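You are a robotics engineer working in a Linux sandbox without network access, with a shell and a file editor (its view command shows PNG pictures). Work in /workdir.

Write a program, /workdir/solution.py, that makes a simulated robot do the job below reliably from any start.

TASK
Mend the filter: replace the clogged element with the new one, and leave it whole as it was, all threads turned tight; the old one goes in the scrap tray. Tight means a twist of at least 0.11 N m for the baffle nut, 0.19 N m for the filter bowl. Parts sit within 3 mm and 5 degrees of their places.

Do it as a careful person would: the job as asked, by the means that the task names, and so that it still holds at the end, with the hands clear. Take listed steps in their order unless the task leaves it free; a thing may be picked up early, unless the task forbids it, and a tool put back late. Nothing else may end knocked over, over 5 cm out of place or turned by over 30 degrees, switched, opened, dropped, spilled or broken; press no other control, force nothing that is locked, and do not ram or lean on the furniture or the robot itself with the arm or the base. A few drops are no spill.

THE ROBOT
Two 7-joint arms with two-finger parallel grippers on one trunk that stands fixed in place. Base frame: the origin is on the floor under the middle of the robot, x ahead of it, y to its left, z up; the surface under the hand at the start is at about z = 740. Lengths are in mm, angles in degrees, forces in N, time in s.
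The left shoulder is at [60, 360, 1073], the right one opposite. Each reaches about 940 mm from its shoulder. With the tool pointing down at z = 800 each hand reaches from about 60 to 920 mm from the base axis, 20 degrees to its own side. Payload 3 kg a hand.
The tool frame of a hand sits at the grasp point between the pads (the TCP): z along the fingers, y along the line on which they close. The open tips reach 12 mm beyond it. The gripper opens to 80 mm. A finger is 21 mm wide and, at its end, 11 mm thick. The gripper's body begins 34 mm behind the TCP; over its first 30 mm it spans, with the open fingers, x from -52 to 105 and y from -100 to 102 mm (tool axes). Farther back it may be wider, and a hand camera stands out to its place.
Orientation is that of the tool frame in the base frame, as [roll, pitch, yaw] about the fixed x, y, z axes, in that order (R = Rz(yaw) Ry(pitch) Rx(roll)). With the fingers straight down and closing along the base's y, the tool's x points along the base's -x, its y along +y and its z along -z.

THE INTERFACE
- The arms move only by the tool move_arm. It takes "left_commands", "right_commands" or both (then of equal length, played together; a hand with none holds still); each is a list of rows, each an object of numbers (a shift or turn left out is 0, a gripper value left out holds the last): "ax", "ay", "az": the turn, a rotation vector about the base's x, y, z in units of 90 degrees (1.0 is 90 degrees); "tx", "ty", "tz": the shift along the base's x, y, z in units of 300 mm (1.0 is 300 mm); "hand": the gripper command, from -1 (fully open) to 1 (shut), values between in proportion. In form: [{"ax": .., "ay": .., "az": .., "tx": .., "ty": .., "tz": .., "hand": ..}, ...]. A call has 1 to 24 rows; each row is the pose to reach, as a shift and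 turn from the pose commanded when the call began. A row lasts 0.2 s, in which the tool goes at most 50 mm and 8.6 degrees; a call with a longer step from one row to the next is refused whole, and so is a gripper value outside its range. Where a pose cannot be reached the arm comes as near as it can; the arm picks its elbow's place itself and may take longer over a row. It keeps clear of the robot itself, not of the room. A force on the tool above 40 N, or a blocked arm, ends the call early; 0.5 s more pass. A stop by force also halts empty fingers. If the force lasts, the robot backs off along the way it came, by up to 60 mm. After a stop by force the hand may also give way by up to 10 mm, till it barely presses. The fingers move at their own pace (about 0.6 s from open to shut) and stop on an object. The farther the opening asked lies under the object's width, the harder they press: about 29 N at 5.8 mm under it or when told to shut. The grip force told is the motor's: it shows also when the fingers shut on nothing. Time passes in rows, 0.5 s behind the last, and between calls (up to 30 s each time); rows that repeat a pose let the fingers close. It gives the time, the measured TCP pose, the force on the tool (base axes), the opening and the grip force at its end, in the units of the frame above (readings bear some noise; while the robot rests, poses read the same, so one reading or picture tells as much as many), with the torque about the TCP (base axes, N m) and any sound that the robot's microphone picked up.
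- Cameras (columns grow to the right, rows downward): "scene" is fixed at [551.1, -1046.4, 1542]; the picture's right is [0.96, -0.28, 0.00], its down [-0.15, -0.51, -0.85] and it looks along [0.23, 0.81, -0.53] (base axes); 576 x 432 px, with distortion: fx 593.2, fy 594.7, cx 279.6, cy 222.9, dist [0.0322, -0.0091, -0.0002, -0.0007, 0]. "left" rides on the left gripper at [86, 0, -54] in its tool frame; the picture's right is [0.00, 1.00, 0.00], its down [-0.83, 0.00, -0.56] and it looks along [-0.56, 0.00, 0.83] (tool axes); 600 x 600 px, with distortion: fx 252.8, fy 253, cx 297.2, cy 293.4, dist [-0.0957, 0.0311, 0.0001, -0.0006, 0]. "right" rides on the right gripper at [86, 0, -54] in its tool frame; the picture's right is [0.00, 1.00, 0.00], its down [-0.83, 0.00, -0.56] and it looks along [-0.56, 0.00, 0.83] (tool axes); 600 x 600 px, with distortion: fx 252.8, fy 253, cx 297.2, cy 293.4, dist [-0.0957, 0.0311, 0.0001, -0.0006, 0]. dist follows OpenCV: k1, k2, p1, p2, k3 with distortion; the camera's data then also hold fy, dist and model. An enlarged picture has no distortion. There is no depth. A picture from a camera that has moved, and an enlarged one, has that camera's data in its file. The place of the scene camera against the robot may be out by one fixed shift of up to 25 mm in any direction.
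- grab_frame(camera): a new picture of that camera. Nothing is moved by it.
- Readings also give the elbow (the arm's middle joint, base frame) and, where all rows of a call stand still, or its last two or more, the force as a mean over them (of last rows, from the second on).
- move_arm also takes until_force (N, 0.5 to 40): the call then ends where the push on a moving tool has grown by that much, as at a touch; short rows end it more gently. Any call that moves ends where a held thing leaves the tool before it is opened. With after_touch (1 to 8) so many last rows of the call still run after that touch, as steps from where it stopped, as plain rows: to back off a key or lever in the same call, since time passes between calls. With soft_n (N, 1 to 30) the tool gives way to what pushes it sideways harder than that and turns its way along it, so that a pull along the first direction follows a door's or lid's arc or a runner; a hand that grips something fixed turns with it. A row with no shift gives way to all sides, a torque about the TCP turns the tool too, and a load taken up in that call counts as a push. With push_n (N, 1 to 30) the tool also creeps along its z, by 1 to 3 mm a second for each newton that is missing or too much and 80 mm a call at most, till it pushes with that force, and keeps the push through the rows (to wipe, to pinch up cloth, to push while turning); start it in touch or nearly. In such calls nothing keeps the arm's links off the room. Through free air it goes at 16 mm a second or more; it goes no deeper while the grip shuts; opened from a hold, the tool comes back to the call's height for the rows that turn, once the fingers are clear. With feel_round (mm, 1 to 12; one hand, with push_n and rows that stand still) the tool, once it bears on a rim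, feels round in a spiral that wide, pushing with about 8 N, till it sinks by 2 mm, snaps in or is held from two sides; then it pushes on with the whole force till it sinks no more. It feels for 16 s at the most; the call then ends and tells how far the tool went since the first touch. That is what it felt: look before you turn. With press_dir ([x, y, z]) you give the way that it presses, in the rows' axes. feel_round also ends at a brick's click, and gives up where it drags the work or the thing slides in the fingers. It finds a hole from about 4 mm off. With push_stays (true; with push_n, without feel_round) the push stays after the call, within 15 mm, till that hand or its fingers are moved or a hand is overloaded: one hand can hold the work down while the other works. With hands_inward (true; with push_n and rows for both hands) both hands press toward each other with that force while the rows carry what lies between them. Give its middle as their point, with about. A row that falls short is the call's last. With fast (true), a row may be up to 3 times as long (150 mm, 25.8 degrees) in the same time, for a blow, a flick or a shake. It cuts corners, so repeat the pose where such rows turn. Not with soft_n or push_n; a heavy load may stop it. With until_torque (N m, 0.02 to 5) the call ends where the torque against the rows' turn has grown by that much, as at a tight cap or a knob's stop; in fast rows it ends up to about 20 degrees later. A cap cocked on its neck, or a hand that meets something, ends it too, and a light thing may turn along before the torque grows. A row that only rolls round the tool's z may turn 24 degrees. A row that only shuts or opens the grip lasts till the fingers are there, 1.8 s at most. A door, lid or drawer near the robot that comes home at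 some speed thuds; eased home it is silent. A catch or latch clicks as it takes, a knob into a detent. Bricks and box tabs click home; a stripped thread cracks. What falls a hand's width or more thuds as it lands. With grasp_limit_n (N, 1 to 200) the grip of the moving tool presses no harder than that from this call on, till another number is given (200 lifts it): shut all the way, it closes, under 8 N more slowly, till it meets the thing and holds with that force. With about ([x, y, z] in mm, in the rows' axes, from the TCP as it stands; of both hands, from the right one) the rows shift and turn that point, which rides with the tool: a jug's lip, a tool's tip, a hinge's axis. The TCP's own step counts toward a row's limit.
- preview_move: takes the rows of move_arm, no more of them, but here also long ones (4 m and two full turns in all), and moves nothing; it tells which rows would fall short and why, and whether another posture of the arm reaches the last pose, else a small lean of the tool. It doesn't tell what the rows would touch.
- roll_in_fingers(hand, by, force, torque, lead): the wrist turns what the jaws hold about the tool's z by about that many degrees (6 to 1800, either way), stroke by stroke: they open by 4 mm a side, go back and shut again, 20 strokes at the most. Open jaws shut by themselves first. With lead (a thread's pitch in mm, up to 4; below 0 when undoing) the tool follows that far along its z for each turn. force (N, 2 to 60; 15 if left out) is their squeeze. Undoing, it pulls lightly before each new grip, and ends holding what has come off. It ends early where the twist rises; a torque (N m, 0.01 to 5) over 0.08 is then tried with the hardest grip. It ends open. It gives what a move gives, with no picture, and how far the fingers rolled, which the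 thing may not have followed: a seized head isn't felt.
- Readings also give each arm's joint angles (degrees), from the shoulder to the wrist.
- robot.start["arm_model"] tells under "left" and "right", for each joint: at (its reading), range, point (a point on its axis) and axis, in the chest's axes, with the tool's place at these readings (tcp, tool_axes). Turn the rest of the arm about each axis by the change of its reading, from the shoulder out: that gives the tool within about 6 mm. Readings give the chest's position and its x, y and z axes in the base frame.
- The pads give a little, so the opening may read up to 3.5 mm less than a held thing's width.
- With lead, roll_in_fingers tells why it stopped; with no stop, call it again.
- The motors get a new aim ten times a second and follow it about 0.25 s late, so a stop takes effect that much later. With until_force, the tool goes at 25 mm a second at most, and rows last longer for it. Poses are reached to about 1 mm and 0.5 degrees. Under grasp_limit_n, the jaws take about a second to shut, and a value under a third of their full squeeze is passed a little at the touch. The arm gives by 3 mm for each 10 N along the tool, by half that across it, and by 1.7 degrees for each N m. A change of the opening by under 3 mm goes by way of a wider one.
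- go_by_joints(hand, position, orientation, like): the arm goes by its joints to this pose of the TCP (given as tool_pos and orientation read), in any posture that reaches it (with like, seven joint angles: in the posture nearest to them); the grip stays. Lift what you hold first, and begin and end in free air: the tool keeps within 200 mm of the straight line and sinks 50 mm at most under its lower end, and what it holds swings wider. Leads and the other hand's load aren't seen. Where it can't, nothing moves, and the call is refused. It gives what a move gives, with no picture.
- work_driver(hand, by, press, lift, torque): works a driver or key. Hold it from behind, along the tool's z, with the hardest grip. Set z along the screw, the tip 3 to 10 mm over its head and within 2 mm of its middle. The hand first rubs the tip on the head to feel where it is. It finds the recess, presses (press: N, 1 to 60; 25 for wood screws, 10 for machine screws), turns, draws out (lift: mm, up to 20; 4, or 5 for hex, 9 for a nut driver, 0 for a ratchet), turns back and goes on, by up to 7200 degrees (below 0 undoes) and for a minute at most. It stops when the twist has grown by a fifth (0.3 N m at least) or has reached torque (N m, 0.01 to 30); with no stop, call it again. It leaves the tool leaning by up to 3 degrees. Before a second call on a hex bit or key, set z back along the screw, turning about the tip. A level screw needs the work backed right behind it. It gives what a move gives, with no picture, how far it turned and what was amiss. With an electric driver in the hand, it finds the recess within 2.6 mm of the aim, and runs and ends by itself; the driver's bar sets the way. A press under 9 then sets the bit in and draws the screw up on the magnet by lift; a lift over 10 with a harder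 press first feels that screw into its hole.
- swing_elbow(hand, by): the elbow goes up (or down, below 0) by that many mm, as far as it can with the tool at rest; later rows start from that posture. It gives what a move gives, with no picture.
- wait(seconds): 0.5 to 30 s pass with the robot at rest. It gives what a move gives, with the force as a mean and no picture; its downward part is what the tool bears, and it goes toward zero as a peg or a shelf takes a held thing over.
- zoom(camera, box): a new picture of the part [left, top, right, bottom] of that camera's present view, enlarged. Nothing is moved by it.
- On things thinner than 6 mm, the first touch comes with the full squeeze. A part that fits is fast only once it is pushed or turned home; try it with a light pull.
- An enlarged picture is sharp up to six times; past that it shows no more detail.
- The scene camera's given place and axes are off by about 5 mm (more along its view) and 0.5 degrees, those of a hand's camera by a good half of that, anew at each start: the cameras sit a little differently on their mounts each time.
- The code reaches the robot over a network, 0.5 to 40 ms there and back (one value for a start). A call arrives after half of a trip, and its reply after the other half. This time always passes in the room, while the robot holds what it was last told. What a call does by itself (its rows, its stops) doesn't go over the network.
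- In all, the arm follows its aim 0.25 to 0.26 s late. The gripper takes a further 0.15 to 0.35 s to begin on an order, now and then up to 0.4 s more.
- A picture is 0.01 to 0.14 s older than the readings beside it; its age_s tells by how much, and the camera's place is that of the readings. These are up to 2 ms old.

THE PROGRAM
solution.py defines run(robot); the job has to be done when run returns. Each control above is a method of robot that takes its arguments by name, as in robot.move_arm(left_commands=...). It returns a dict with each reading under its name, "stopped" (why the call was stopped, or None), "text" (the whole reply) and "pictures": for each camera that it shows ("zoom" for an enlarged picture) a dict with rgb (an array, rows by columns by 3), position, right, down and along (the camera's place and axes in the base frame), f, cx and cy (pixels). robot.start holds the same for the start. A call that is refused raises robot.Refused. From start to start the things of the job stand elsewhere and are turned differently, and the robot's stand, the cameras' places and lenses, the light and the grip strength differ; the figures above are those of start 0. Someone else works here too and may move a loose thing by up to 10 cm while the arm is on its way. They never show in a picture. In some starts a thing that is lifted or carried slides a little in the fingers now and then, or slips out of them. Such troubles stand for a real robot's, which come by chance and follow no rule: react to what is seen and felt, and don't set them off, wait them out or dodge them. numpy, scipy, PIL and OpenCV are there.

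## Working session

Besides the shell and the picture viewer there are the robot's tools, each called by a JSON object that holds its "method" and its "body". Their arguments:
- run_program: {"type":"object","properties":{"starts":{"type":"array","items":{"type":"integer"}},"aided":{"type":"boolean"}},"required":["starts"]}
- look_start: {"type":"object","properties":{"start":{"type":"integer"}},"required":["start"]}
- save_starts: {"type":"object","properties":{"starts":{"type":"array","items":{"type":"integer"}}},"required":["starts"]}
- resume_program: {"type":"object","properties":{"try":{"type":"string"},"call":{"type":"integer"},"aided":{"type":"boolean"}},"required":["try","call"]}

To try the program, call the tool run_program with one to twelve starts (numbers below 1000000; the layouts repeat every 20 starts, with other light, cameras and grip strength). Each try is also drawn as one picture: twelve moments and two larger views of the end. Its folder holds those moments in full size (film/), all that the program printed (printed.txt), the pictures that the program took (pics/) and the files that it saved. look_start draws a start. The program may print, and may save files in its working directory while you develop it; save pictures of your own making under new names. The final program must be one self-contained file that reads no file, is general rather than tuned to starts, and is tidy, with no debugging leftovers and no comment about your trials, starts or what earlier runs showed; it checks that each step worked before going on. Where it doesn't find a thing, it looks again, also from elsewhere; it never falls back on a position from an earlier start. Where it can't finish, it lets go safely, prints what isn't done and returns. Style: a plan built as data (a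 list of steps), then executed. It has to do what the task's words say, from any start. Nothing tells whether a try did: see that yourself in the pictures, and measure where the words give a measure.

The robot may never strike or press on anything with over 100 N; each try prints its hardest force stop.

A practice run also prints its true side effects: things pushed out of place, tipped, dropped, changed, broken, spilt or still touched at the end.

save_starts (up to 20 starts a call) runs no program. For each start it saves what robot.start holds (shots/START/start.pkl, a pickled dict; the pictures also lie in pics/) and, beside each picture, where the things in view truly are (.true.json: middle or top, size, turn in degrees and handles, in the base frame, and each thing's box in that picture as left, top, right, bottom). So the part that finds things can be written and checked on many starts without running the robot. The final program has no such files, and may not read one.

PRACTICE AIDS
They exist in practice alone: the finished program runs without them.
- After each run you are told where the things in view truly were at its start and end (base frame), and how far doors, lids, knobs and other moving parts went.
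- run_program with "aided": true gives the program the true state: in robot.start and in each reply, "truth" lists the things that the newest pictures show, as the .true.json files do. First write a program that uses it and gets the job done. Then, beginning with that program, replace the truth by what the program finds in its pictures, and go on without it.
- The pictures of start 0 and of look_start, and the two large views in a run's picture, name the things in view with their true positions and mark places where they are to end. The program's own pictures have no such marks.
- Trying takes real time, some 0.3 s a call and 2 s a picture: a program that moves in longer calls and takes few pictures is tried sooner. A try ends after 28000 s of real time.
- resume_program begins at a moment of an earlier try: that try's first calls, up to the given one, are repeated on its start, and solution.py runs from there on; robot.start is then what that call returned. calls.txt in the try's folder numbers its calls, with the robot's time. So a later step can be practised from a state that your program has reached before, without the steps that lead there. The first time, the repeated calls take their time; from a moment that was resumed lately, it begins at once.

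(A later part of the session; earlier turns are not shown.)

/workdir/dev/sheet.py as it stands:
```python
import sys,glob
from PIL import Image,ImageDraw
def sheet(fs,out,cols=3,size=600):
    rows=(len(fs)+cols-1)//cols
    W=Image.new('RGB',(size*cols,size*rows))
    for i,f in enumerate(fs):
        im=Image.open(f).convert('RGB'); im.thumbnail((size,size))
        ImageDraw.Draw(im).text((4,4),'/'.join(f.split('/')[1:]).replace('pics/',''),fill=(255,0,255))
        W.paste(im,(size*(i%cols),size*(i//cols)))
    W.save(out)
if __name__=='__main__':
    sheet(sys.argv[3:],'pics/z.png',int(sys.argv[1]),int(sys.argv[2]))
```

```bash
cd /workdir; cat > dev/base.py <<'EOF'
import time
import numpy as np
from scipy.spatial.transform import Rotation as Rot
SH={'left':np.array([60,360,1073.]),'right':np.array([60,-360,1073.])}
R0=Rot.from_euler('y',180,degrees=True)
def ori(yaw=0.,tilt=(0,0)):
    return Rot.from_rotvec([tilt[0],tilt[1],0],degrees=True)*Rot.from_euler('z',yaw,degrees=True)*R0
def split(R):
    z=R.as_matrix()[:,2]
    ax=np.cross([0,0,-1],z); s=np.linalg.norm(ax)
    t=ax/s*np.degrees(np.arctan2(s,-z[2])) if s>1e-9 else np.zeros(3)
    y=(Rot.from_rotvec(-t,degrees=True)*R).as_matrix()[:,1]
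    return np.degrees(np.arctan2(-y[0],y[1])),t[:2]
def px(p, X):
    d=np.array(X)-p['position']
    return p['cx']+p['f']*d@p['right']/(d@p['along']), p['cy']+p['f']*d@p['down']/(d@p['along'])
def extra(r):
    return ' | '.join(l for l in r['text'].split('\n') if not l.startswith(('left','right','chest','time_s')))
class B:
    def __init__(s,robot):
        s.r=robot; s.last=robot.start; s.truth={}
        s.note(robot.start)
    def note(s,r):
        if 'left_tool_pos' in r or 'right_tool_pos' in r: s.last={**s.last,**r}
        for t in r.get('truth') or []: s.truth[t['name']]=t
        return r
    def pose(s,h):
        return np.array(s.last[h+'_tool_pos']),Rot.from_euler('xyz',s.last[h+'_orientation'],degrees=True)
    def state(s,h):
        p,R=s.pose(h); y,t=split(R)
        q=s.last[h+'_joint angles'][6]; d=p-SH[h]
        guess=np.degrees(np.arctan2(d[1],d[0]))+(q if h=='left' else -q)
        return p,y+360*round((guess-y)/360),t
    def show(s,h,tag=''):
        l=s.last; p,y,t=s.state(h)
        print(tag,'t',l['time_s'],l[h+'_tool_pos'],'yaw %.1f'%y,t.round(1),'F',l[h+'_wrist_force'],'T',l[h+'_wrist_torque'],'gap',l[h+'_finger_gap'],l[h+'_gripper_force'],'q7',l[h+'_joint angles'][6],l['stopped'] or '')
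    def rows(s,h,rows,**k):
        return s.note(s.r.move_arm(**{h+'_commands':rows},**k))
    def go(s,h,p=None,yaw=None,tilt=None,d=None,step=40,astep=8,hand=None,hold=0,**k):
        p0,y0,t0=s.state(h)
        p1=p0+(np.zeros(3) if d is None else d) if p is None else np.array(p,float)
        y1=y0 if yaw is None else yaw; t1=t0 if tilt is None else np.array(tilt,float)
        n=max(1,int(np.ceil(max(np.linalg.norm(p1-p0)/step,np.hypot(y1-y0,np.linalg.norm(t1-t0))/astep))))
        at=lambda i:(p0+(p1-p0)*i/n,ori(y0+(y1-y0)*i/n,t0+(t1-t0)*i/n))
        done=0
        while done<n:
            m=min(24-hold,n-done); pb,Rb=at(done); rows=[]; prev=np.zeros(3)
            for i in list(range(1,m+1))+[m]*(hold if done+m==n else 0):
                pi,Ri=at(done+i); a=(pi-pb)/300; v=(Ri*Rb.inv()).as_rotvec(degrees=True); L=np.linalg.norm(v)
                if L>1e-6: v=min((v*(L+360*j)/L for j in (-1,0,1)),key=lambda w:np.linalg.norm(w-prev))
                prev=v; v=v/90
                row=dict(tx=a[0],ty=a[1],tz=a[2],ax=v[0],ay=v[1],az=v[2])
                if hand is not None: row['hand']=hand
                rows.append({k_:float(v) for k_,v in row.items()})
            r=s.rows(h,rows,**k); done+=m
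            if r['stopped']: break
        return r
    def settle(s,h,p,yaw=None,tilt=(0,0),tol=0.3,verbose=False):
        for i in range(5):
            p0,y0,t0=s.state(h)
            if np.abs(p0-p).max()<=tol and np.abs(t0-tilt).max()<0.25: break
            s.go(h,p,yaw,tilt)
            if verbose: s.show(h,'  settle')
    def grip(s,h,gap=None,**k):
        return s.go(h,hand=1 if gap is None else 1-gap/40,**k)
    def cam(s,h):
        p,R=s.pose(h); M=R.as_matrix()
        return dict(position=p+M@[86,0,-54],right=M@[0,1,0],down=M@[-.8265,0,-.563],along=M@[-.563,0,.8265],f=252.8,cx=297.2,cy=293.4)
    def zoom(s,h,X,half):
        c=s.cam(h) if h!='scene' else s.r.start['pictures']['scene']
        u,v=px(c,X); u=np.clip(u,half,(576 if h=='scene' else 600)-half); v=np.clip(v,half,(432 if h=='scene' else 600)-half)
        return s.note(s.r.zoom(camera=h,box=[int(u-half),int(v-half),int(u+half),int(v+half)]))
EOF
cat > dev/e3.py <<'EOF'
def unscrew(b,h,c,z,dia,lead,name):
    for i in range(12):
        b.go(h,[c[0],c[1],z],-70,(0,0),astep=8 if i==0 else 8.5); b.settle(h,np.array([c[0],c[1],z]),-70,verbose=i==0)
        b.grip(h,grasp_limit_n=200); b.show(h,'grip')
        y=-70
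        if i==0:
            for j in range(8):
                y+=2; b.go(h,yaw=y); b.show(h,'   crack')
        r=b.go(h,yaw=200,d=[0,0,lead*.75],astep=20); b.show(h,'turned')
        z0=b.pose(h)[0][2]
        r=b.go(h,d=[0,0,4],step=1,until_force=5); b.show(h,'pull'); print(extra(r))
        if not r['stopped']: return
        b.go(h,[c[0],c[1],z0]); b.show(h,'back')
        b.grip(h,dia+10); z+=lead*.75
        b.go(h,yaw=-70,astep=20)
        b.zoom('scene',[c[0],c[1],850],40); print(b.truth[name])
def run(robot):
    b=B(robot); h='right'
    c=np.array(b.truth['filter bowl']['centre'])
    b.go(h,[c[0],c[1],930],-70,(0,0)); b.show(h)
    unscrew(b,h,c,871,42,1.5,'filter bowl')
    b.go(h,d=[0,0,75],step=10); b.show(h,'lifted')
    b.go(h,yaw=0,astep=20); b.show(h,'turned')
    b.zoom(h,b.pose(h)[0]-[0,0,25],110); print(b.truth['filter bowl'])
    b.go(h,[640,-330,955],0,(0,0)); 
    b.go(h,[640,-330,825]); b.show(h)
    r=b.go(h,d=[0,0,-25],step=3,until_force=4); b.show(h,'touch'); print(extra(r))
    b.grip(h,80); b.show(h,'open')
    b.go(h,d=[0,0,110]); 
    b.zoom(h,[640,-330,790],70); print(b.truth['filter bowl'])
    b.go(h,[765,-100,900],0,(0,0)); b.show(h)
    b.zoom(h,[765,-100,840],75)
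    unscrew(b,h,c,865,32,1,'baffle nut')
    b.go(h,d=[0,0,30],step=10); b.show(h,'lifted')
    b.go(h,yaw=0,astep=20); b.show(h,'turned')
    b.zoom(h,[765,-100,875],90)
    b.go(h,[660,-200,900],0,(0,0)); 
    b.go(h,[660,-200,775]); b.show(h)
    r=b.go(h,d=[0,0,-25],step=3,until_force=4); b.show(h,'touch'); print(extra(r))
    b.grip(h,50); b.show(h,'open')
    b.go(h,d=[0,0,40]); b.zoom(h,[660,-200,750],50); print(b.truth)
    b.go(h,d=[0,0,90]); 
    b.go(h,[765,-100,890],0,(0,0)); b.show(h)
    b.zoom(h,[765,-100,840],60)
    b.go(h,[765,-100,840],step=10); b.settle(h,np.array([765,-100,840.])); b.show(h)
    b.grip(h,grasp_limit_n=15); b.show(h,'grip')
    b.zoom(h,[765,-100,835],80)
    b.go(h,d=[0,0,60],step=10); b.show(h,'lifted')
    b.zoom(h,[765,-100,840],70)
    b.zoom(h,b.pose(h)[0]-[0,0,8],70)
    b.go(h,[665,-100,880],0,(0,-40)); b.show(h)
    b.zoom(h,[765,-100,830],55)
EOF
cat dev/base.py dev/e3.py > solution.py
```

```text
(no output)
```

{"method": "run_program", "body": {"starts": [0], "aided": true}}

```text
start 0: the program ran to its end; ended at 258 s after 204 calls; force stops 0; side effects: af old is still touched; picture: runs/006_start0/film.png
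truly, at the start (base frame, mm): new element middle [836.0, -291.0, 756.0], turned 19.0 degrees; baffle nut middle [765.0, -100.0, 856.0], turned -90.0 degrees; filter bowl middle [765.0, -100.0, 852.0], turned -90.0 degrees; clogged element middle [765.0, -100.0, 832.0], turned -90.0 degrees; scrap tray top [805.0, 120.0, 744.0], turned -90.0 degrees
truly, at the end (base frame, mm): new element middle [836.0, -291.0, 756.0], turned 19.0 degrees; baffle nut middle [659.0, -200.0, 748.0], turned -16.0 degrees; filter bowl middle [641.0, -329.0, 790.0], turned -22.0 degrees; clogged element middle [671.0, -101.0, 873.0], turned -100.0 degrees; scrap tray top [805.0, 120.0, 744.0], turned -90.0 degrees; scrap tray middle [805.0, 120.0, 757.0], turned -90.0 degrees; leaflet middle [1034.0, -155.0, 873.0], turned -83.0 degrees
 [0.0, 0.01, 0.04] gap 25.1 29.1 q7 -163.7 

lifted t 234.2 [765.3, -100.8, 906.6] yaw 199.8 [ 0.1 -0.1] F [0.7, -0.3, 0.3] T [0.03, -0.04, -0.04] gap 25.1 28.7 q7 -163.6 
turned t 237.1 [764.8, -99.8, 906.0] yaw 0.5 [-0.1 -0. ] F [0.2, 0.4, -0.1] T [0.01, 0.0, 0.0] gap 25.1 28.9 q7 22.9 
 t 239.8 [659.3, -199.8, 776.4] yaw -0.4 [ 0.2 -0. ] F [-1.0, -0.5, 0.5] T [-0.03, 0.01, -0.02] gap 25.1 29.2 q7 20.6 
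touch t 242.2 [660.2, -199.9, 757.1] yaw -0.4 [0.2 0.1] F [-0.6, 0.0, 0.0] T [0.0, 0.04, 0.01] gap 25.1 29.7 q7 20.7 stopped in row 9 (right hand): the force on the tool changed by as much as was asked; the commanded pose now lies on the row's line, as far along as the tool got
stopped in row 9 (right hand): the force on the tool changed by as much as was asked; the commanded pose now lies on the row's line, as far along as the tool got
open t 243.4 [659.2, -199.8, 757.2] yaw -0.4 [0.2 0.1] F [-0.2, -0.5, -0.5] T [0.01, -0.01, 0.0] gap 50.3 0.0 q7 20.8 
{'new element': {'name': 'new element', 'centre': [836.0, -291.0, 756.0], 'size': [23.0, 23.0, 32.0], 'yaw': 19.0, 'tilt': 0, 'foot_top_z': [740.0, 772.0]}, 'baffle nut': {'name': 'baffle nut', 'centre': [659.0, -200.0, 748.0], 'size': [32.0, 32.0, 16.0], 'yaw': -16.0, 'tilt': 0, 'foot_top_z': [740.0, 756.0]}, 'filter bowl': {'name': 'filter bowl', 'centre': [641.0, -329.0, 790.0], 'size': [47.0, 46.0, 100.0], 'yaw': -22.0, 'tilt': 0, 'foot_top_z': [740.0, 840.0]}, 'clogged element': {'name': 'clogged element', 'centre': [765.0, -100.0, 832.0], 'size': [23.0, 23.0, 32.0], 'yaw': -90.0, 'tilt': 0, 'foot_top_z': [816.0, 848.0]}, 'scrap tray': {'name': 'scrap tray', 'centre': [805.0, 120.0, 757.0], 'size': [120.0, 90.0, 35.0], 'yaw': -90.0, 'tilt': 0, 'foot_top_z': [740.0, 775.0]}, 'leaflet': {'name': 'leaflet', 'centre': [1034.0, -155.0, 873.0], 'size': [420.0, 193.0, 265.0], 'yaw': -83.0, 'tilt': 0, 'foot_top_z': [740.0, 1005.0]}}
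 t 246.6 [766.4, -99.4, 890.8] yaw 0.1 [-0.2  0.2] F [0.8, 0.3, 0.8] T [0.01, 0.01, 0.02] gap 50.3 0.1 q7 23.7 
 t 252.1 [764.9, -100.4, 840.2] yaw 0.1 [-0.1 -0. ] F [-0.1, 0.5, 0.3] T [-0.02, -0.03, 0.01] gap 50.3 0.1 q7 23.8 
grip t 254.2 [765.0, -100.3, 840.3] yaw 0.1 [-0.1 -0. ] F [-0.1, 0.9, 0.2] T [0.0, -0.02, 0.04] gap 22.6 13.8 q7 23.8 
lifted t 256.0 [764.3, -99.1, 900.9] yaw 0.1 [-0.1 -0. ] F [0.6, -0.3, 0.0] T [0.01, 0.02, 0.01] gap 22.6 14.2 q7 23.6 
 t 258.0 [664.8, -101.0, 879.2] yaw -0.3 [ -0.1 -39.9] F [0.6, 0.5, -0.7] T [-0.02, -0.02, 0.01] gap 21.8 14.6 q7 81.6
```

```bash
cd /workdir; D=$(ls -d runs/* | tail -1); cut -c1-190 $D/printed.txt; ls $D/pics/*.png | xargs -n1 basename | tr '\n' ' '
```

```text
 t 2.5 [765.1, -100.6, 929.7] yaw -69.9 [0.2 0.3] F [0.5, 0.9, -0.8] T [0.03, -0.03, 0.03] gap 79.8 0.0 q7 91.2 
  settle t 4.2 [765.0, -100.4, 870.1] yaw -70.2 [0.1 0. ] F [0.1, 0.3, -1.4] T [-0.05, 0.0, 0.0] gap 79.8 0.1 q7 91.5 
  settle t 4.9 [765.0, -100.6, 871.6] yaw -70.2 [0.1 0. ] F [-0.5, 0.9, -0.3] T [0.01, -0.02, -0.04] gap 79.8 0.1 q7 91.6 
  settle t 5.6 [765.2, -99.6, 870.6] yaw -69.7 [0.1 0. ] F [0.1, -0.2, -0.3] T [0.0, -0.02, 0.02] gap 79.8 0.0 q7 91.1 
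  settle t 6.4 [765.0, -100.6, 870.9] yaw -70.2 [0.1 0. ] F [0.3, 0.6, -0.6] T [-0.08, -0.03, 0.0] gap 79.8 0.0 q7 91.6 
  settle t 7.1 [764.2, -99.9, 870.8] yaw -69.7 [-0.4  0.2] F [-0.3, 0.8, 0.4] T [0.02, 0.0, 0.01] gap 79.8 0.0 q7 91.4 
grip t 8.7 [764.9, -99.6, 870.4] yaw -69.7 [-0.4  0.2] F [1.0, -0.2, 0.2] T [0.0, -0.01, 0.04] gap 41.0 29.4 q7 91.4 
   crack t 9.5 [764.9, -99.6, 870.4] yaw -68.8 [-0.4  0.2] F [-0.3, -0.7, 0.2] T [0.03, -0.02, -0.37] gap 41.0 29.1 q7 90.6 
   crack t 10.3 [764.9, -99.6, 870.5] yaw -65.7 [-0.2  0.1] F [-0.5, -0.9, 0.3] T [0.1, 0.06, -0.19] gap 41.0 29.5 q7 87.5 
   crack t 11.8 [764.8, -99.6, 870.5] yaw -64.2 [-0.2  0.1] F [-1.5, -0.4, -0.3] T [0.02, -0.03, -0.26] gap 41.0 28.3 q7 86.2 
   crack t 12.5 [764.8, -99.6, 870.5] yaw -61.9 [-0.2  0.1] F [0.2, 0.3, -2.9] T [0.04, -0.03, -0.25] gap 41.0 29.8 q7 84.0 
   crack t 13.2 [764.8, -99.6, 870.5] yaw -60.0 [-0.2  0.1] F [0.3, 0.5, -3.5] T [-0.01, -0.01, -0.28] gap 41.0 28.4 q7 82.2 
   crack t 14.0 [764.8, -99.6, 870.5] yaw -58.1 [-0.2  0.1] F [-0.1, 0.0, -3.6] T [0.02, -0.02, -0.27] gap 41.0 28.7 q7 80.4 
   crack t 14.7 [764.8, -99.6, 870.5] yaw -56.0 [-0.2  0.1] F [-1.1, -0.8, -1.4] T [0.0, 0.0, -0.21] gap 41.0 29.1 q7 78.5 
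   crack t 15.4 [764.8, -99.6, 870.5] yaw -53.7 [-0.2  0.1] F [0.1, 0.4, -0.8] T [0.0, -0.03, -0.19] gap 41.0 28.8 q7 76.4 
turned t 18.7 [765.3, -100.0, 871.6] yaw 200.4 [-0.2  0.2] F [3.5, -0.7, -1.0] T [0.05, 0.02, -0.02] gap 41.0 28.6 q7 -162.3 
pull t 20.0 [765.3, -100.0, 871.5] yaw 200.4 [-0.2  0.2] F [0.2, -0.3, -0.1] T [0.02, 0.0, 0.03] gap 41.0 29.0 q7 -162.4 stopped in row 4 (right hand): the force on the tool changed by as mu
stopped in row 4 (right hand): the force on the tool changed by as much as was asked; the commanded pose now lies on the row's line, as far along as the tool got
back t 20.7 [765.2, -100.0, 871.5] yaw 200.4 [-0.2  0.2] F [3.2, 0.8, -0.2] T [0.02, 0.08, 0.01] gap 41.0 29.2 q7 -162.3 
{'name': 'filter bowl', 'centre': [765.0, -100.0, 853.0], 'size': [47.0, 46.0, 100.0], 'yaw': 180.0, 'tilt': 0, 'foot_top_z': [803.0, 903.0]}
grip t 32.3 [765.0, -100.8, 871.2] yaw -69.9 [0. 0.] F [0.3, 0.0, -0.2] T [0.02, -0.01, 0.04] gap 41.2 28.6 q7 89.9 
turned t 35.6 [764.7, -100.1, 872.6] yaw 200.2 [-0.   0.1] F [-3.6, 0.9, 0.9] T [-0.01, -0.06, 0.03] gap 41.2 29.1 q7 -162.2 
pull t 37.2 [764.6, -100.1, 872.6] yaw 200.4 [-0.   0.1] F [0.0, 1.2, -0.7] T [0.01, 0.0, 0.04] gap 41.2 28.7 q7 -162.3 stopped in row 4 (right hand): the force on the tool changed by as muc
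stopped in row 4 (right hand): the force on the tool changed by as much as was asked; the commanded pose now lies on the row's line, as far along as the tool got
back t 37.9 [764.6, -100.1, 872.6] yaw 199.9 [-0.   0.1] F [-3.6, -0.3, 0.7] T [-0.02, -0.04, 0.01] gap 41.2 28.7 q7 -162.0 
{'name': 'filter bowl', 'centre': [765.0, -100.0, 854.0], 'size': [47.0, 46.0, 100.0], 'yaw': 89.0, 'tilt': 0, 'foot_top_z': [804.0, 904.0]}
grip t 45.0 [764.9, -99.9, 873.2] yaw -69.3 [-0.2 -0.3] F [2.8, 0.6, -0.5] T [-0.05, -0.04, 0.02] gap 40.9 29.7 q7 89.5 
turned t 48.6 [765.1, -99.9, 874.2] yaw 200.3 [ 0.2 -0.5] F [3.2, 0.1, -0.4] T [0.13, 0.01, -0.07] gap 40.9 28.5 q7 -162.1 
pull t 49.9 [765.2, -100.0, 874.2] yaw 200.2 [ 0.2 -0.5] F [-0.7, -0.1, -1.2] T [-0.03, 0.05, 0.03] gap 40.9 28.9 q7 -162.0 stopped in row 4 (right hand): the force on the tool changed by as
stopped in row 4 (right hand): the force on the tool changed by as much as was asked; the commanded pose now lies on the row's line, as far along as the tool got
back t 50.7 [765.1, -100.0, 874.2] yaw 200.1 [ 0.2 -0.5] F [2.4, 0.5, -0.8] T [0.0, 0.04, 0.03] gap 40.9 28.8 q7 -161.9 
{'name': 'filter bowl', 'centre': [765.0, -100.0, 855.0], 'size': [47.0, 46.0, 100.0], 'yaw': -2.0, 'tilt': 0, 'foot_top_z': [805.0, 905.0]}
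grip t 61.4 [765.1, -100.1, 874.6] yaw -70.1 [0.3 0.1] F [0.5, -0.2, -0.2] T [0.02, -0.05, -0.01] gap 41.0 28.4 q7 89.5 
turned t 64.7 [765.1, -100.1, 875.8] yaw 200.3 [-0.1  0.1] F [-3.4, -0.5, 2.5] T [-0.02, 0.0, 0.04] gap 41.0 29.3 q7 -162.5 
pull t 66.2 [765.0, -100.1, 875.8] yaw 199.9 [-0.1  0.1] F [-0.5, 0.1, -1.5] T [-0.02, 0.02, 0.03] gap 41.0 28.2 q7 -162.1 stopped in row 4 (right hand): the force on the tool changed by as 
stopped in row 4 (right hand): the force on the tool changed by as much as was asked; the commanded pose now lies on the row's line, as far along as the tool got
back t 66.9 [765.0, -100.1, 875.8] yaw 199.9 [-0.1  0.1] F [0.0, -0.5, -0.7] T [-0.03, 0.0, 0.03] gap 41.0 29.7 q7 -162.1 
{'name': 'filter bowl', 'centre': [765.0, -100.0, 857.0], 'size': [47.0, 46.0, 100.0], 'yaw': -92.0, 'tilt': 0, 'foot_top_z': [807.0, 907.0]}
grip t 74.0 [764.7, -99.5, 875.4] yaw -70.0 [-0.2 -0.1] F [-0.6, 0.6, 0.1] T [0.03, 0.02, 0.02] gap 41.0 28.6 q7 90.0 
turned t 77.4 [764.8, -99.4, 876.5] yaw 200.4 [-0.3 -0.2] F [-0.4, -0.3, -0.3] T [0.02, -0.04, -0.01] gap 41.0 29.4 q7 -162.8 
pull t 78.7 [764.6, -99.5, 880.2] yaw 200.2 [-0.3 -0.2] F [0.7, -0.7, 0.3] T [-0.05, -0.01, 0.0] gap 41.0 29.0 q7 -162.6 

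lifted t 80.8 [765.0, -99.2, 954.3] yaw 200.2 [-0.4 -0.1] F [0.2, -0.9, -0.4] T [-0.03, 0.01, 0.0] gap 41.0 28.7 q7 -163.6 
turned t 83.6 [764.4, -98.9, 955.5] yaw 0.5 [-0.5 -0.1] F [0.5, 0.6, -0.6] T [0.02, 0.0, 0.01] gap 41.0 28.4 q7 25.2 
{'name': 'filter bowl', 'centre': [765.0, -99.0, 937.0], 'size': [47.0, 46.0, 100.0], 'yaw': -21.0, 'tilt': 0, 'foot_top_z': [887.0, 987.0]}
 t 86.9 [641.3, -328.2, 826.2] yaw -0.3 [-0.2  0.1] F [0.3, 0.3, 0.4] T [-0.01, -0.01, -0.03] gap 41.0 28.9 q7 10.5 
touch t 89.2 [641.3, -329.2, 808.8] yaw -0.3 [-0.2  0.1] F [0.4, -0.6, 0.1] T [0.02, 0.02, -0.02] gap 41.0 28.5 q7 10.9 stopped in row 9 (right hand): the force on the tool changed by as muc
stopped in row 9 (right hand): the force on the tool changed by as much as was asked; the commanded pose now lies on the row's line, as far along as the tool got
open t 90.3 [641.3, -329.2, 808.8] yaw -0.3 [-0.2  0.1] F [0.4, 0.4, -0.6] T [-0.01, 0.01, -0.01] gap 79.9 0.1 q7 10.9 
{'name': 'filter bowl', 'centre': [641.0, -329.0, 790.0], 'size': [47.0, 46.0, 100.0], 'yaw': -22.0, 'tilt': 0, 'foot_top_z': [740.0, 840.0]}
 t 94.2 [765.5, -102.3, 901.9] yaw -0.4 [0.1 0.2] F [-0.1, 0.8, -0.1] T [0.03, 0.03, 0.0] gap 79.9 0.0 q7 25.7 
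  settle t 98.1 [764.8, -99.4, 865.1] yaw -69.7 [-0.1 -0.1] F [-0.5, -0.4, 0.3] T [-0.01, 0.03, 0.02] gap 79.9 0.0 q7 90.3 
  settle t 99.0 [765.5, -100.5, 865.3] yaw -70.2 [-0.1 -0.1] F [0.2, 0.2, -0.5] T [0.05, 0.06, 0.01] gap 79.9 0.1 q7 90.7 
  settle t 99.7 [765.1, -100.0, 865.1] yaw -70.2 [0.1 0.4] F [0.2, 0.7, -0.2] T [0.01, -0.01, 0.01] gap 79.9 0.1 q7 90.6 
  settle t 100.4 [764.8, -99.3, 865.2] yaw -70.2 [-0.1 -0.1] F [-0.4, -0.1, -0.6] T [-0.04, 0.05, 0.01] gap 79.9 0.0 q7 90.8 
  settle t 101.2 [764.9, -99.4, 864.4] yaw -69.7 [-0.1 -0.1] F [-1.1, 0.5, 1.6] T [0.01, 0.03, 0.0] gap 79.9 0.1 q7 90.3 
grip t 102.9 [764.8, -99.7, 864.3] yaw -69.7 [-0.1 -0. ] F [1.4, -0.1, 0.2] T [0.04, -0.09, -0.01] gap 25.6 29.7 q7 90.3 
   crack t 103.6 [764.8, -99.7, 864.3] yaw -68.2 [-0.1 -0. ] F [-2.0, -0.5, 1.1] T [-0.01, -0.03, -0.12] gap 25.6 29.1 q7 88.9 
   crack t 104.3 [764.8, -99.7, 864.3] yaw -65.8 [-0.1 -0. ] F [-1.6, -0.5, 0.3] T [0.06, -0.07, -0.08] gap 25.6 29.3 q7 86.7 
   crack t 105.1 [764.8, -99.7, 864.3] yaw -64.2 [-0.1 -0. ] F [-0.6, -0.1, 0.6] T [0.1, -0.03, -0.09] gap 25.6 29.3 q7 85.2 
   crack t 105.8 [764.7, -99.7, 864.4] yaw -62.1 [-0.1 -0. ] F [-1.9, 0.0, 0.7] T [0.03, -0.08, -0.08] gap 25.6 29.1 q7 83.3 
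   crack t 106.5 [764.7, -99.7, 864.4] yaw -59.9 [-0.1 -0.1] F [-1.6, -0.1, 0.2] T [0.04, -0.06, -0.05] gap 25.6 28.6 q7 81.2 
   crack t 107.3 [764.7, -99.7, 864.4] yaw -57.8 [-0.1 -0.1] F [0.6, 0.4, 0.6] T [-0.01, 0.07, -0.06] gap 25.6 29.2 q7 79.2 
   crack t 108.1 [764.7, -99.7, 864.4] yaw -56.3 [-0.1 -0.1] F [-0.9, -0.8, 0.8] T [-0.01, 0.0, -0.03] gap 25.6 28.7 q7 77.9 
   crack t 108.8 [764.7, -99.7, 864.4] yaw -53.6 [-0.2 -0.1] F [0.0, -0.1, 0.4] T [0.03, -0.1, 0.06] gap 25.6 28.8 q7 76.2 
turned t 111.9 [765.1, -99.8, 865.1] yaw 200.1 [ 0.1 -0.3] F [-2.8, -0.1, -0.1] T [-0.05, -0.04, 0.01] gap 25.5 29.4 q7 -161.6 
pull t 113.2 [765.1, -99.8, 865.1] yaw 199.8 [ 0.1 -0.3] F [0.1, -0.4, 0.7] T [0.23, 0.06, -0.02] gap 25.5 28.7 q7 -161.4 stopped in row 3 (right hand): the force on the tool changed by as m
stopped in row 3 (right hand): the force on the tool changed by as much as was asked; the commanded pose now lies on the row's line, as far along as the tool got
back t 113.9 [765.1, -99.8, 865.1] yaw 199.9 [ 0.  -0.4] F [0.9, 0.7, 0.0] T [0.06, 0.01, -0.02] gap 25.5 28.7 q7 -161.4 
{'name': 'baffle nut', 'centre': [765.0, -100.0, 857.0], 'size': [32.0, 32.0, 16.0], 'yaw': -180.0, 'tilt': 0, 'foot_top_z': [849.0, 865.0]}
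grip t 124.4 [765.0, -99.9, 866.1] yaw -69.8 [0.6 0.2] F [-3.0, -0.4, 1.3] T [0.04, -0.03, 0.02] gap 25.2 28.7 q7 89.6 
turned t 127.7 [765.2, -100.0, 867.0] yaw 200.3 [0.2 0.4] F [-0.2, -0.2, -0.5] T [-0.19, 0.03, 0.03] gap 25.2 28.8 q7 -162.3 
pull t 129.2 [765.2, -99.9, 867.0] yaw 200.1 [0.1 0.4] F [-0.9, -2.5, 0.0] T [0.03, -0.03, 0.0] gap 25.2 28.7 q7 -162.1 stopped in row 4 (right hand): the force on the tool changed by as muc
stopped in row 4 (right hand): the force on the tool changed by as much as was asked; the commanded pose now lies on the row's line, as far along as the tool got
back t 129.9 [765.2, -100.0, 867.0] yaw 200.1 [0.4 0.1] F [0.7, 0.5, -0.6] T [-0.13, 0.02, 0.01] gap 25.2 28.8 q7 -162.1 
{'name': 'baffle nut', 'centre': [765.0, -100.0, 857.0], 'size': [32.0, 32.0, 16.0], 'yaw': 91.0, 'tilt': 0, 'foot_top_z': [849.0, 865.0]}
grip t 140.4 [765.0, -100.1, 866.2] yaw -70.2 [-0.3  0.5] F [-2.5, -1.5, 1.0] T [0.0, -0.14, -0.02] gap 25.4 29.4 q7 90.2 
turned t 143.7 [765.0, -99.8, 867.2] yaw 200.4 [-0.8  0.4] F [-4.9, -1.0, 0.5] T [-0.03, -0.03, 0.02] gap 25.3 29.1 q7 -162.4 
pull t 145.2 [765.1, -99.8, 867.2] yaw 200.4 [-0.8  0.4] F [-1.4, 0.8, 0.4] T [-0.03, -0.01, 0.05] gap 25.3 29.0 q7 -162.5 stopped in row 4 (right hand): the force on the tool changed by as 
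stopped in row 4 (right hand): the force on the tool changed by as much as was asked; the commanded pose now lies on the row's line, as far along as the tool got
back t 145.9 [765.1, -99.8, 867.2] yaw 199.9 [-0.9  0.5] F [-4.6, -0.1, -1.2] T [-0.05, 0.01, -0.03] gap 25.3 29.0 q7 -162.0 
{'name': 'baffle nut', 'centre': [765.0, -100.0, 858.0], 'size': [32.0, 32.0, 16.0], 'yaw': 3.0, 'tilt': 0, 'foot_top_z': [850.0, 866.0]}
grip t 156.7 [765.0, -99.7, 867.2] yaw -69.6 [-0.2  0.2] F [0.1, 1.1, -0.2] T [0.01, 0.0, -0.04] gap 25.3 29.1 q7 89.7 
turned t 160.0 [765.1, -99.9, 868.0] yaw 200.2 [-0.1 -0. ] F [3.0, -1.2, -0.2] T [0.03, 0.02, 0.0] gap 25.3 28.9 q7 -162.6 
pull t 161.5 [765.1, -99.9, 868.0] yaw 200.0 [-0.1  0.1] F [-0.7, 0.1, 0.2] T [-0.03, 0.04, 0.0] gap 25.3 29.3 q7 -162.5 stopped in row 4 (right hand): the force on the tool changed by as mu
stopped in row 4 (right hand): the force on the tool changed by as much as was asked; the commanded pose now lies on the row's line, as far along as the tool got
back t 162.2 [765.1, -99.9, 868.0] yaw 200.0 [-0.1  0.1] F [0.6, 0.2, 0.2] T [0.0, 0.04, -0.02] gap 25.3 28.8 q7 -162.5 
{'name': 'baffle nut', 'centre': [765.0, -100.0, 859.0], 'size': [32.0, 32.0, 16.0], 'yaw': -87.0, 'tilt': 0, 'foot_top_z': [851.0, 867.0]}
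grip t 170.3 [765.1, -100.0, 868.1] yaw -70.0 [-0.   0.1] F [0.2, -0.1, -0.4] T [-0.04, 0.0, -0.04] gap 25.1 29.1 q7 89.3 
turned t 173.7 [765.0, -100.1, 868.6] yaw 200.1 [0. 0.] F [-2.3, -3.1, 0.1] T [0.02, 0.02, 0.02] gap 25.1 29.2 q7 -162.9 
pull t 175.2 [765.0, -100.1, 868.6] yaw 200.2 [0. 0.] F [-1.8, -0.9, -0.5] T [0.01, 0.0, 0.04] gap 25.1 28.8 q7 -163.0 stopped in row 4 (right hand): the force on the tool changed by as much
stopped in row 4 (right hand): the force on the tool changed by as much as was asked; the commanded pose now lies on the row's line, as far along as the tool got
back t 175.9 [765.0, -100.1, 868.6] yaw 200.1 [-0.   0.1] F [-2.8, -3.1, 1.2] T [-0.01, 0.02, 0.01] gap 25.1 28.5 q7 -162.9 
{'name': 'baffle nut', 'centre': [765.0, -100.0, 860.0], 'size': [32.0, 32.0, 16.0], 'yaw': -177.0, 'tilt': 0, 'foot_top_z': [852.0, 868.0]}
grip t 186.6 [765.0, -99.9, 869.1] yaw -69.8 [-0.2 -0.2] F [2.9, 0.8, 0.0] T [0.01, 0.0, -0.03] gap 25.2 28.9 q7 88.8 
turned t 190.0 [764.9, -100.1, 870.0] yaw 200.5 [ 0.2 -0.2] F [-0.9, 2.0, -0.4] T [0.01, 0.01, -0.02] gap 25.2 28.7 q7 -163.3 
pull t 191.5 [764.9, -100.1, 870.0] yaw 200.5 [ 0.2 -0.2] F [-0.8, 1.2, -0.2] T [-0.04, -0.02, 0.04] gap 25.2 29.0 q7 -163.3 stopped in row 4 (right hand): the force on the tool changed by a
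stopped in row 4 (right hand): the force on the tool changed by as much as was asked; the commanded pose now lies on the row's line, as far along as the tool got
back t 192.2 [764.9, -100.1, 870.0] yaw 200.1 [ 0.1 -0.1] F [-3.7, 0.4, 0.3] T [0.01, -0.02, 0.01] gap 25.2 29.0 q7 -162.9 
{'name': 'baffle nut', 'centre': [765.0, -100.0, 860.0], 'size': [32.0, 32.0, 16.0], 'yaw': 94.0, 'tilt': 0, 'foot_top_z': [852.0, 868.0]}
grip t 200.0 [764.9, -100.0, 869.5] yaw -70.1 [ 0.2 -0.3] F [1.5, -0.3, 0.8] T [0.0, 0.03, -0.04] gap 24.9 29.1 q7 88.7 
turned t 203.3 [765.0, -100.1, 870.6] yaw 200.3 [ 0.5 -0.1] F [2.6, 3.4, -0.3] T [-0.03, 0.04, 0.01] gap 24.9 29.2 q7 -163.4 
pull t 204.6 [765.1, -100.1, 870.6] yaw 200.4 [ 0.5 -0.1] F [0.5, 0.0, -0.1] T [-0.03, 0.03, -0.02] gap 24.9 29.3 q7 -163.5 stopped in row 4 (right hand): the force on the tool changed by as
stopped in row 4 (right hand): the force on the tool changed by as much as was asked; the commanded pose now lies on the row's line, as far along as the tool got
back t 205.4 [765.0, -100.1, 870.6] yaw 200.3 [ 0.5 -0.1] F [2.1, 2.8, -0.6] T [-0.02, 0.02, -0.02] gap 24.9 28.5 q7 -163.5 
{'name': 'baffle nut', 'centre': [765.0, -100.0, 861.0], 'size': [32.0, 32.0, 16.0], 'yaw': 4.0, 'tilt': 0, 'foot_top_z': [853.0, 869.0]}
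grip t 212.3 [764.9, -99.9, 870.5] yaw -69.9 [ 0.2 -0. ] F [-0.1, -0.4, -1.0] T [-0.01, -0.04, 0.02] gap 25.4 28.9 q7 88.2 
turned t 215.7 [765.1, -99.9, 871.1] yaw 200.1 [-0.1  0.2] F [0.0, -0.8, 0.1] T [-0.13, 0.0, 0.02] gap 25.4 29.1 q7 -163.6 
pull t 217.2 [765.0, -99.9, 871.1] yaw 200.0 [0.  0.2] F [-0.7, -1.0, 0.9] T [-0.03, 0.01, -0.04] gap 25.4 28.8 q7 -163.4 stopped in row 4 (right hand): the force on the tool changed by as m
stopped in row 4 (right hand): the force on the tool changed by as much as was asked; the commanded pose now lies on the row's line, as far along as the tool got
back t 217.9 [765.0, -99.9, 871.1] yaw 200.0 [0.  0.2] F [-1.0, 0.7, -0.2] T [-0.06, -0.04, 0.02] gap 25.4 29.6 q7 -163.4 
{'name': 'baffle nut', 'centre': [765.0, -100.0, 862.0], 'size': [32.0, 32.0, 16.0], 'yaw': -86.0, 'tilt': 0, 'foot_top_z': [854.0, 870.0]}
grip t 228.5 [765.0, -100.0, 871.0] yaw -69.6 [ 0.1 -0.2] F [-1.8, -0.4, 0.7] T [0.0, -0.02, -0.02] gap 25.1 28.5 q7 87.2 
turned t 231.8 [765.0, -100.2, 871.8] yaw 200.0 [ 0.  -0.4] F [0.3, -0.1, 0.8] T [-0.02, 0.01, 0.01] gap 25.1 29.6 q7 -163.6 
pull t 233.1 [765.8, -100.6, 876.4] yaw 199.8 [ 0.  -0.4] F [-0.2, -0.6, -1.1] T [0.0, 0.01, 0.04] gap 25.1 29.1 q7 -163.7 

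lifted t 234.2 [765.3, -100.8, 906.6] yaw 199.8 [ 0.1 -0.1] F [0.7, -0.3, 0.3] T [0.03, -0.04, -0.04] gap 25.1 28.7 q7 -163.6 
turned t 237.1 [764.8, -99.8, 906.0] yaw 0.5 [-0.1 -0. ] F [0.2, 0.4, -0.1] T [0.01, 0.0, 0.0] gap 25.1 28.9 q7 22.9 
 t 239.8 [659.3, -199.8, 776.4] yaw -0.4 [ 0.2 -0. ] F [-1.0, -0.5, 0.5] T [-0.03, 0.01, -0.02] gap 25.1 29.2 q7 20.6 
touch t 242.2 [660.2, -199.9, 757.1] yaw -0.4 [0.2 0.1] F [-0.6, 0.0, 0.0] T [0.0, 0.04, 0.01] gap 25.1 29.7 q7 20.7 stopped in row 9 (right hand): the force on the tool changed by as much a
stopped in row 9 (right hand): the force on the tool changed by as much as was asked; the commanded pose now lies on the row's line, as far along as the tool got
open t 243.4 [659.2, -199.8, 757.2] yaw -0.4 [0.2 0.1] F [-0.2, -0.5, -0.5] T [0.01, -0.01, 0.0] gap 50.3 0.0 q7 20.8 
{'new element': {'name': 'new element', 'centre': [836.0, -291.0, 756.0], 'size': [23.0, 23.0, 32.0], 'yaw': 19.0, 'tilt': 0, 'foot_top_z': [740.0, 772.0]}, 'baffle nut': {'name': 'baffle nu
 t 246.6 [766.4, -99.4, 890.8] yaw 0.1 [-0.2  0.2] F [0.8, 0.3, 0.8] T [0.01, 0.01, 0.02] gap 50.3 0.1 q7 23.7 
 t 252.1 [764.9, -100.4, 840.2] yaw 0.1 [-0.1 -0. ] F [-0.1, 0.5, 0.3] T [-0.02, -0.03, 0.01] gap 50.3 0.1 q7 23.8 
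grip t 254.2 [765.0, -100.3, 840.3] yaw 0.1 [-0.1 -0. ] F [-0.1, 0.9, 0.2] T [0.0, -0.02, 0.04] gap 22.6 13.8 q7 23.8 
lifted t 256.0 [764.3, -99.1, 900.9] yaw 0.1 [-0.1 -0. ] F [0.6, -0.3, 0.0] T [0.01, 0.02, 0.01] gap 22.6 14.2 q7 23.6 
 t 258.0 [664.8, -101.0, 879.2] yaw -0.3 [ -0.1 -39.9] F [0.6, 0.5, -0.7] T [-0.02, -0.02, 0.01] gap 21.8 14.6 q7 81.6 
000_left.png 000_right.png 000_scene.png 026_zoom.png 041_zoom.png 052_zoom.png 067_zoom.png 076_zoom.png 084_zoom.png 086_zoom.png 111_zoom.png 126_zoom.png 141_zoom.png 155_zoom.png 167_zoom.png 181_zoom.png 191_zoom.png 201_zoom.png 214_zoom.png 220_zoom.png 223_zoom.png 232_zoom.png 234_zoom.png 235_zoom.png 237_zoom.png 
```

```bash
cd /workdir; D=runs/006_start0/pics; python3 dev/sheet.py 3 560 $D/{076,084,086,214,220,223,234,235,237}_zoom.png
```

```text
(no output)
```

View /workdir/pics/z.png

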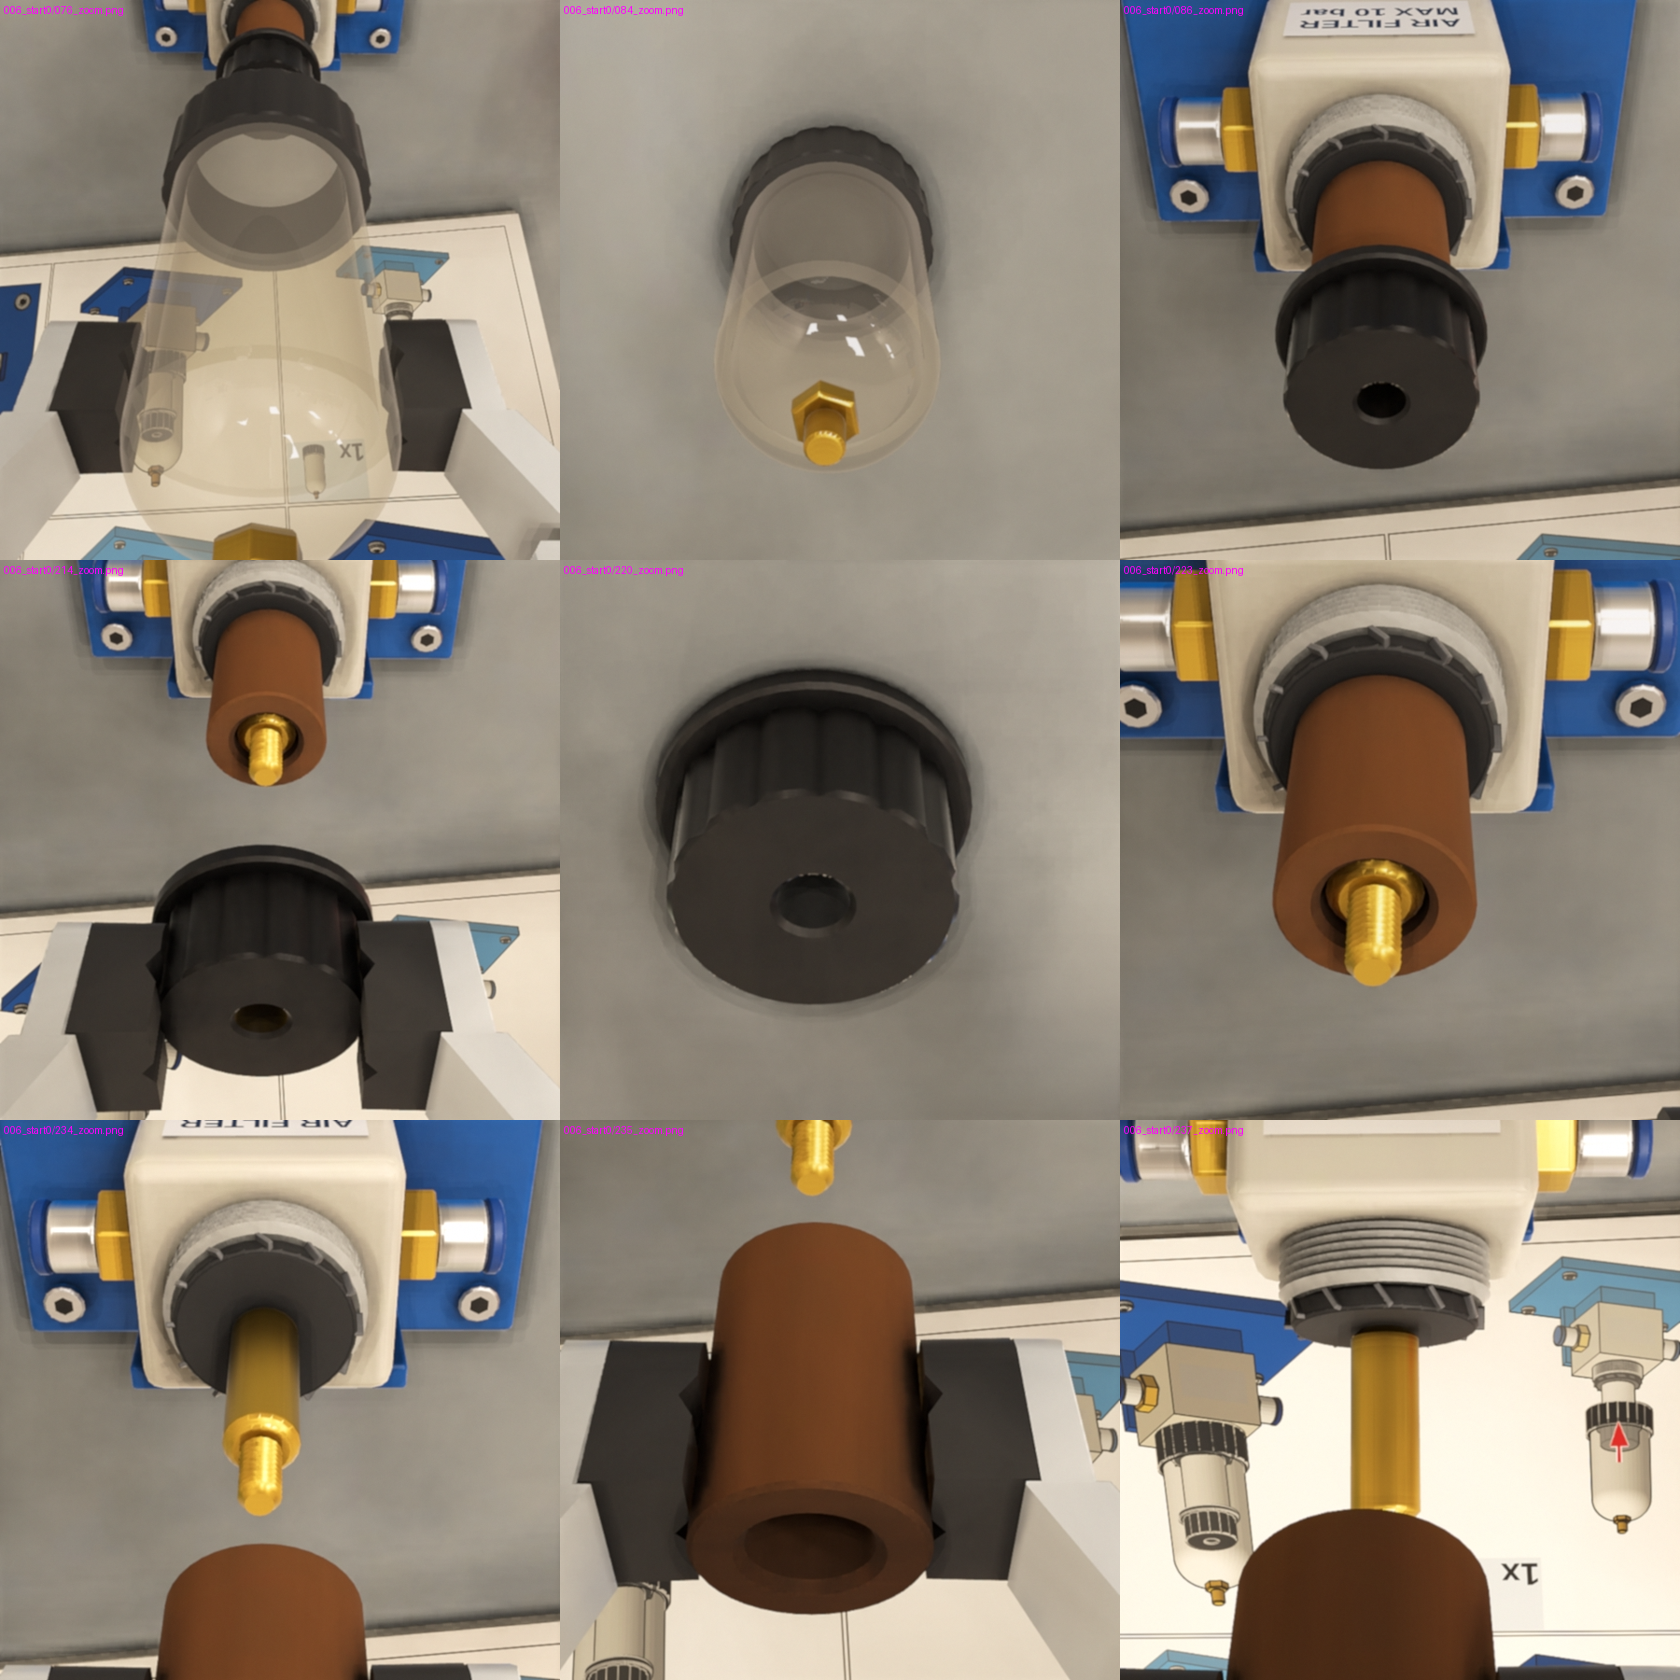

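```bash
cd /workdir; tail -2 runs/006_start0/calls.txt
python3 - <<'EOF'
s=open('dev/base.py').read()
s=s.replace("l['stopped'] or '')","(l['stopped'] or '')[:int(50)].replace('stopped in row','')+' '+str(l.get('sound','')))").replace(",'q7',l[h+'_joint angles'][6]","")
s=s.replace("s.last={**s.last,**r}","s.last=r")
open('dev/base.py','w').write(s)
EOF
cat > dev/e4.py <<'EOF'
def tr(b,name,X):
    b.zoom('scene',X,40); t=b.truth[name]; print('   truth',t['centre'],t['yaw'],t['tilt'])
def screw(b,h,c,dia,lead,name,tq):
    for i in range(12):
        r=b.go(h,yaw=-70,astep=12,push_n=4,until_torque=tq); b.show(h,'turned'); print('     ',extra(r)[:300])
        tr(b,name,[c[0],c[1],850])
        if r['stopped']: break
        z=b.pose(h)[0][2]
        b.grip(h,dia+10)
        b.go(h,[c[0],c[1],z],200,(0,0),astep=20)
        b.grip(h)
    y=b.state(h)[1]
    for j in range(8):
        b.rows(h,[dict(az=-1.5/90)]); print('  ',round(b.state(h)[1],1),b.last[h+'_wrist_torque'][2],extra(b.last)[:100])
        if b.last[h+'_wrist_torque'][2]>tq*1.5: break
    tr(b,name,[c[0],c[1],850])
    b.grip(h,dia+14)
def run(robot):
    b=B(robot); h='right'; b.note(robot.wait(seconds=.5)); b.show(h)
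    c=np.array([765,-100,0.])
    b.go(h,[650,-60,880],0,(0,0)); b.go(h,[650,-60,775]); b.go(h,d=[0,0,-25],step=3,until_force=3); b.grip(h,50); b.go(h,d=[0,0,130])
    b.go(h,[836,-291,890]); b.go(h,[836,-291,800]); b.zoom(h,[836,-291,756],60); b.go(h,[836,-291,764],step=15); b.grip(h,grasp_limit_n=20); b.show(h,'new')
    b.go(h,d=[0,0,130]); b.go(h,[765,-100,894],0,(0,0)); b.zoom(h,[765,-100,870],90); b.go(h,[765,-100,886]); b.show(h)
    r=b.go(h,[765,-100,835],step=4,until_force=3); b.show(h,'on stem'); print(extra(r)[:200])
    b.grip(h,50); b.go(h,d=[0,0,55]); tr(b,'new element',[765,-100,830])
    b.go(h,[659.3,-200,890]); b.go(h,[659.3,-200,775]); b.go(h,[659.3,-200,757.5],step=8); b.grip(h,grasp_limit_n=200); b.show(h,'nut')
    b.go(h,d=[0,0,130]); b.go(h,[765,-100,885],200,(0,0)); b.go(h,[765,-100,879],200,(0,0)); b.show(h)
    r=b.go(h,[765,-100,865],step=2,until_force=3); b.show(h,'on tip')
    tr(b,'baffle nut',[765,-100,850])
    screw(b,h,c,32,1,'baffle nut',0.13)
    b.go(h,d=[0,0,60]); b.grip(h,70)
    b.go(h,[641.2,-329.2,900],0,(0,0)); b.go(h,[641.2,-329.2,840]); b.go(h,[641.2,-329.2,809],step=10); b.grip(h); b.show(h,'bowl')
    b.go(h,d=[0,0,145]); b.go(h,[765,-100,950],200,(0,0)); b.go(h,[765,-100,940],200,(0,0)); b.show(h)
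    r=b.go(h,[765,-100,865],step=4,until_force=3); b.show(h,'on neck')
    tr(b,'filter bowl',[765,-100,850])
    screw(b,h,c,42,1.5,'filter bowl',0.3)
    b.go(h,d=[0,0,60])
EOF
cat dev/base.py dev/e4.py > solution.py
```

```text
203 258.0 s move_arm
204 258.0 s zoom
```

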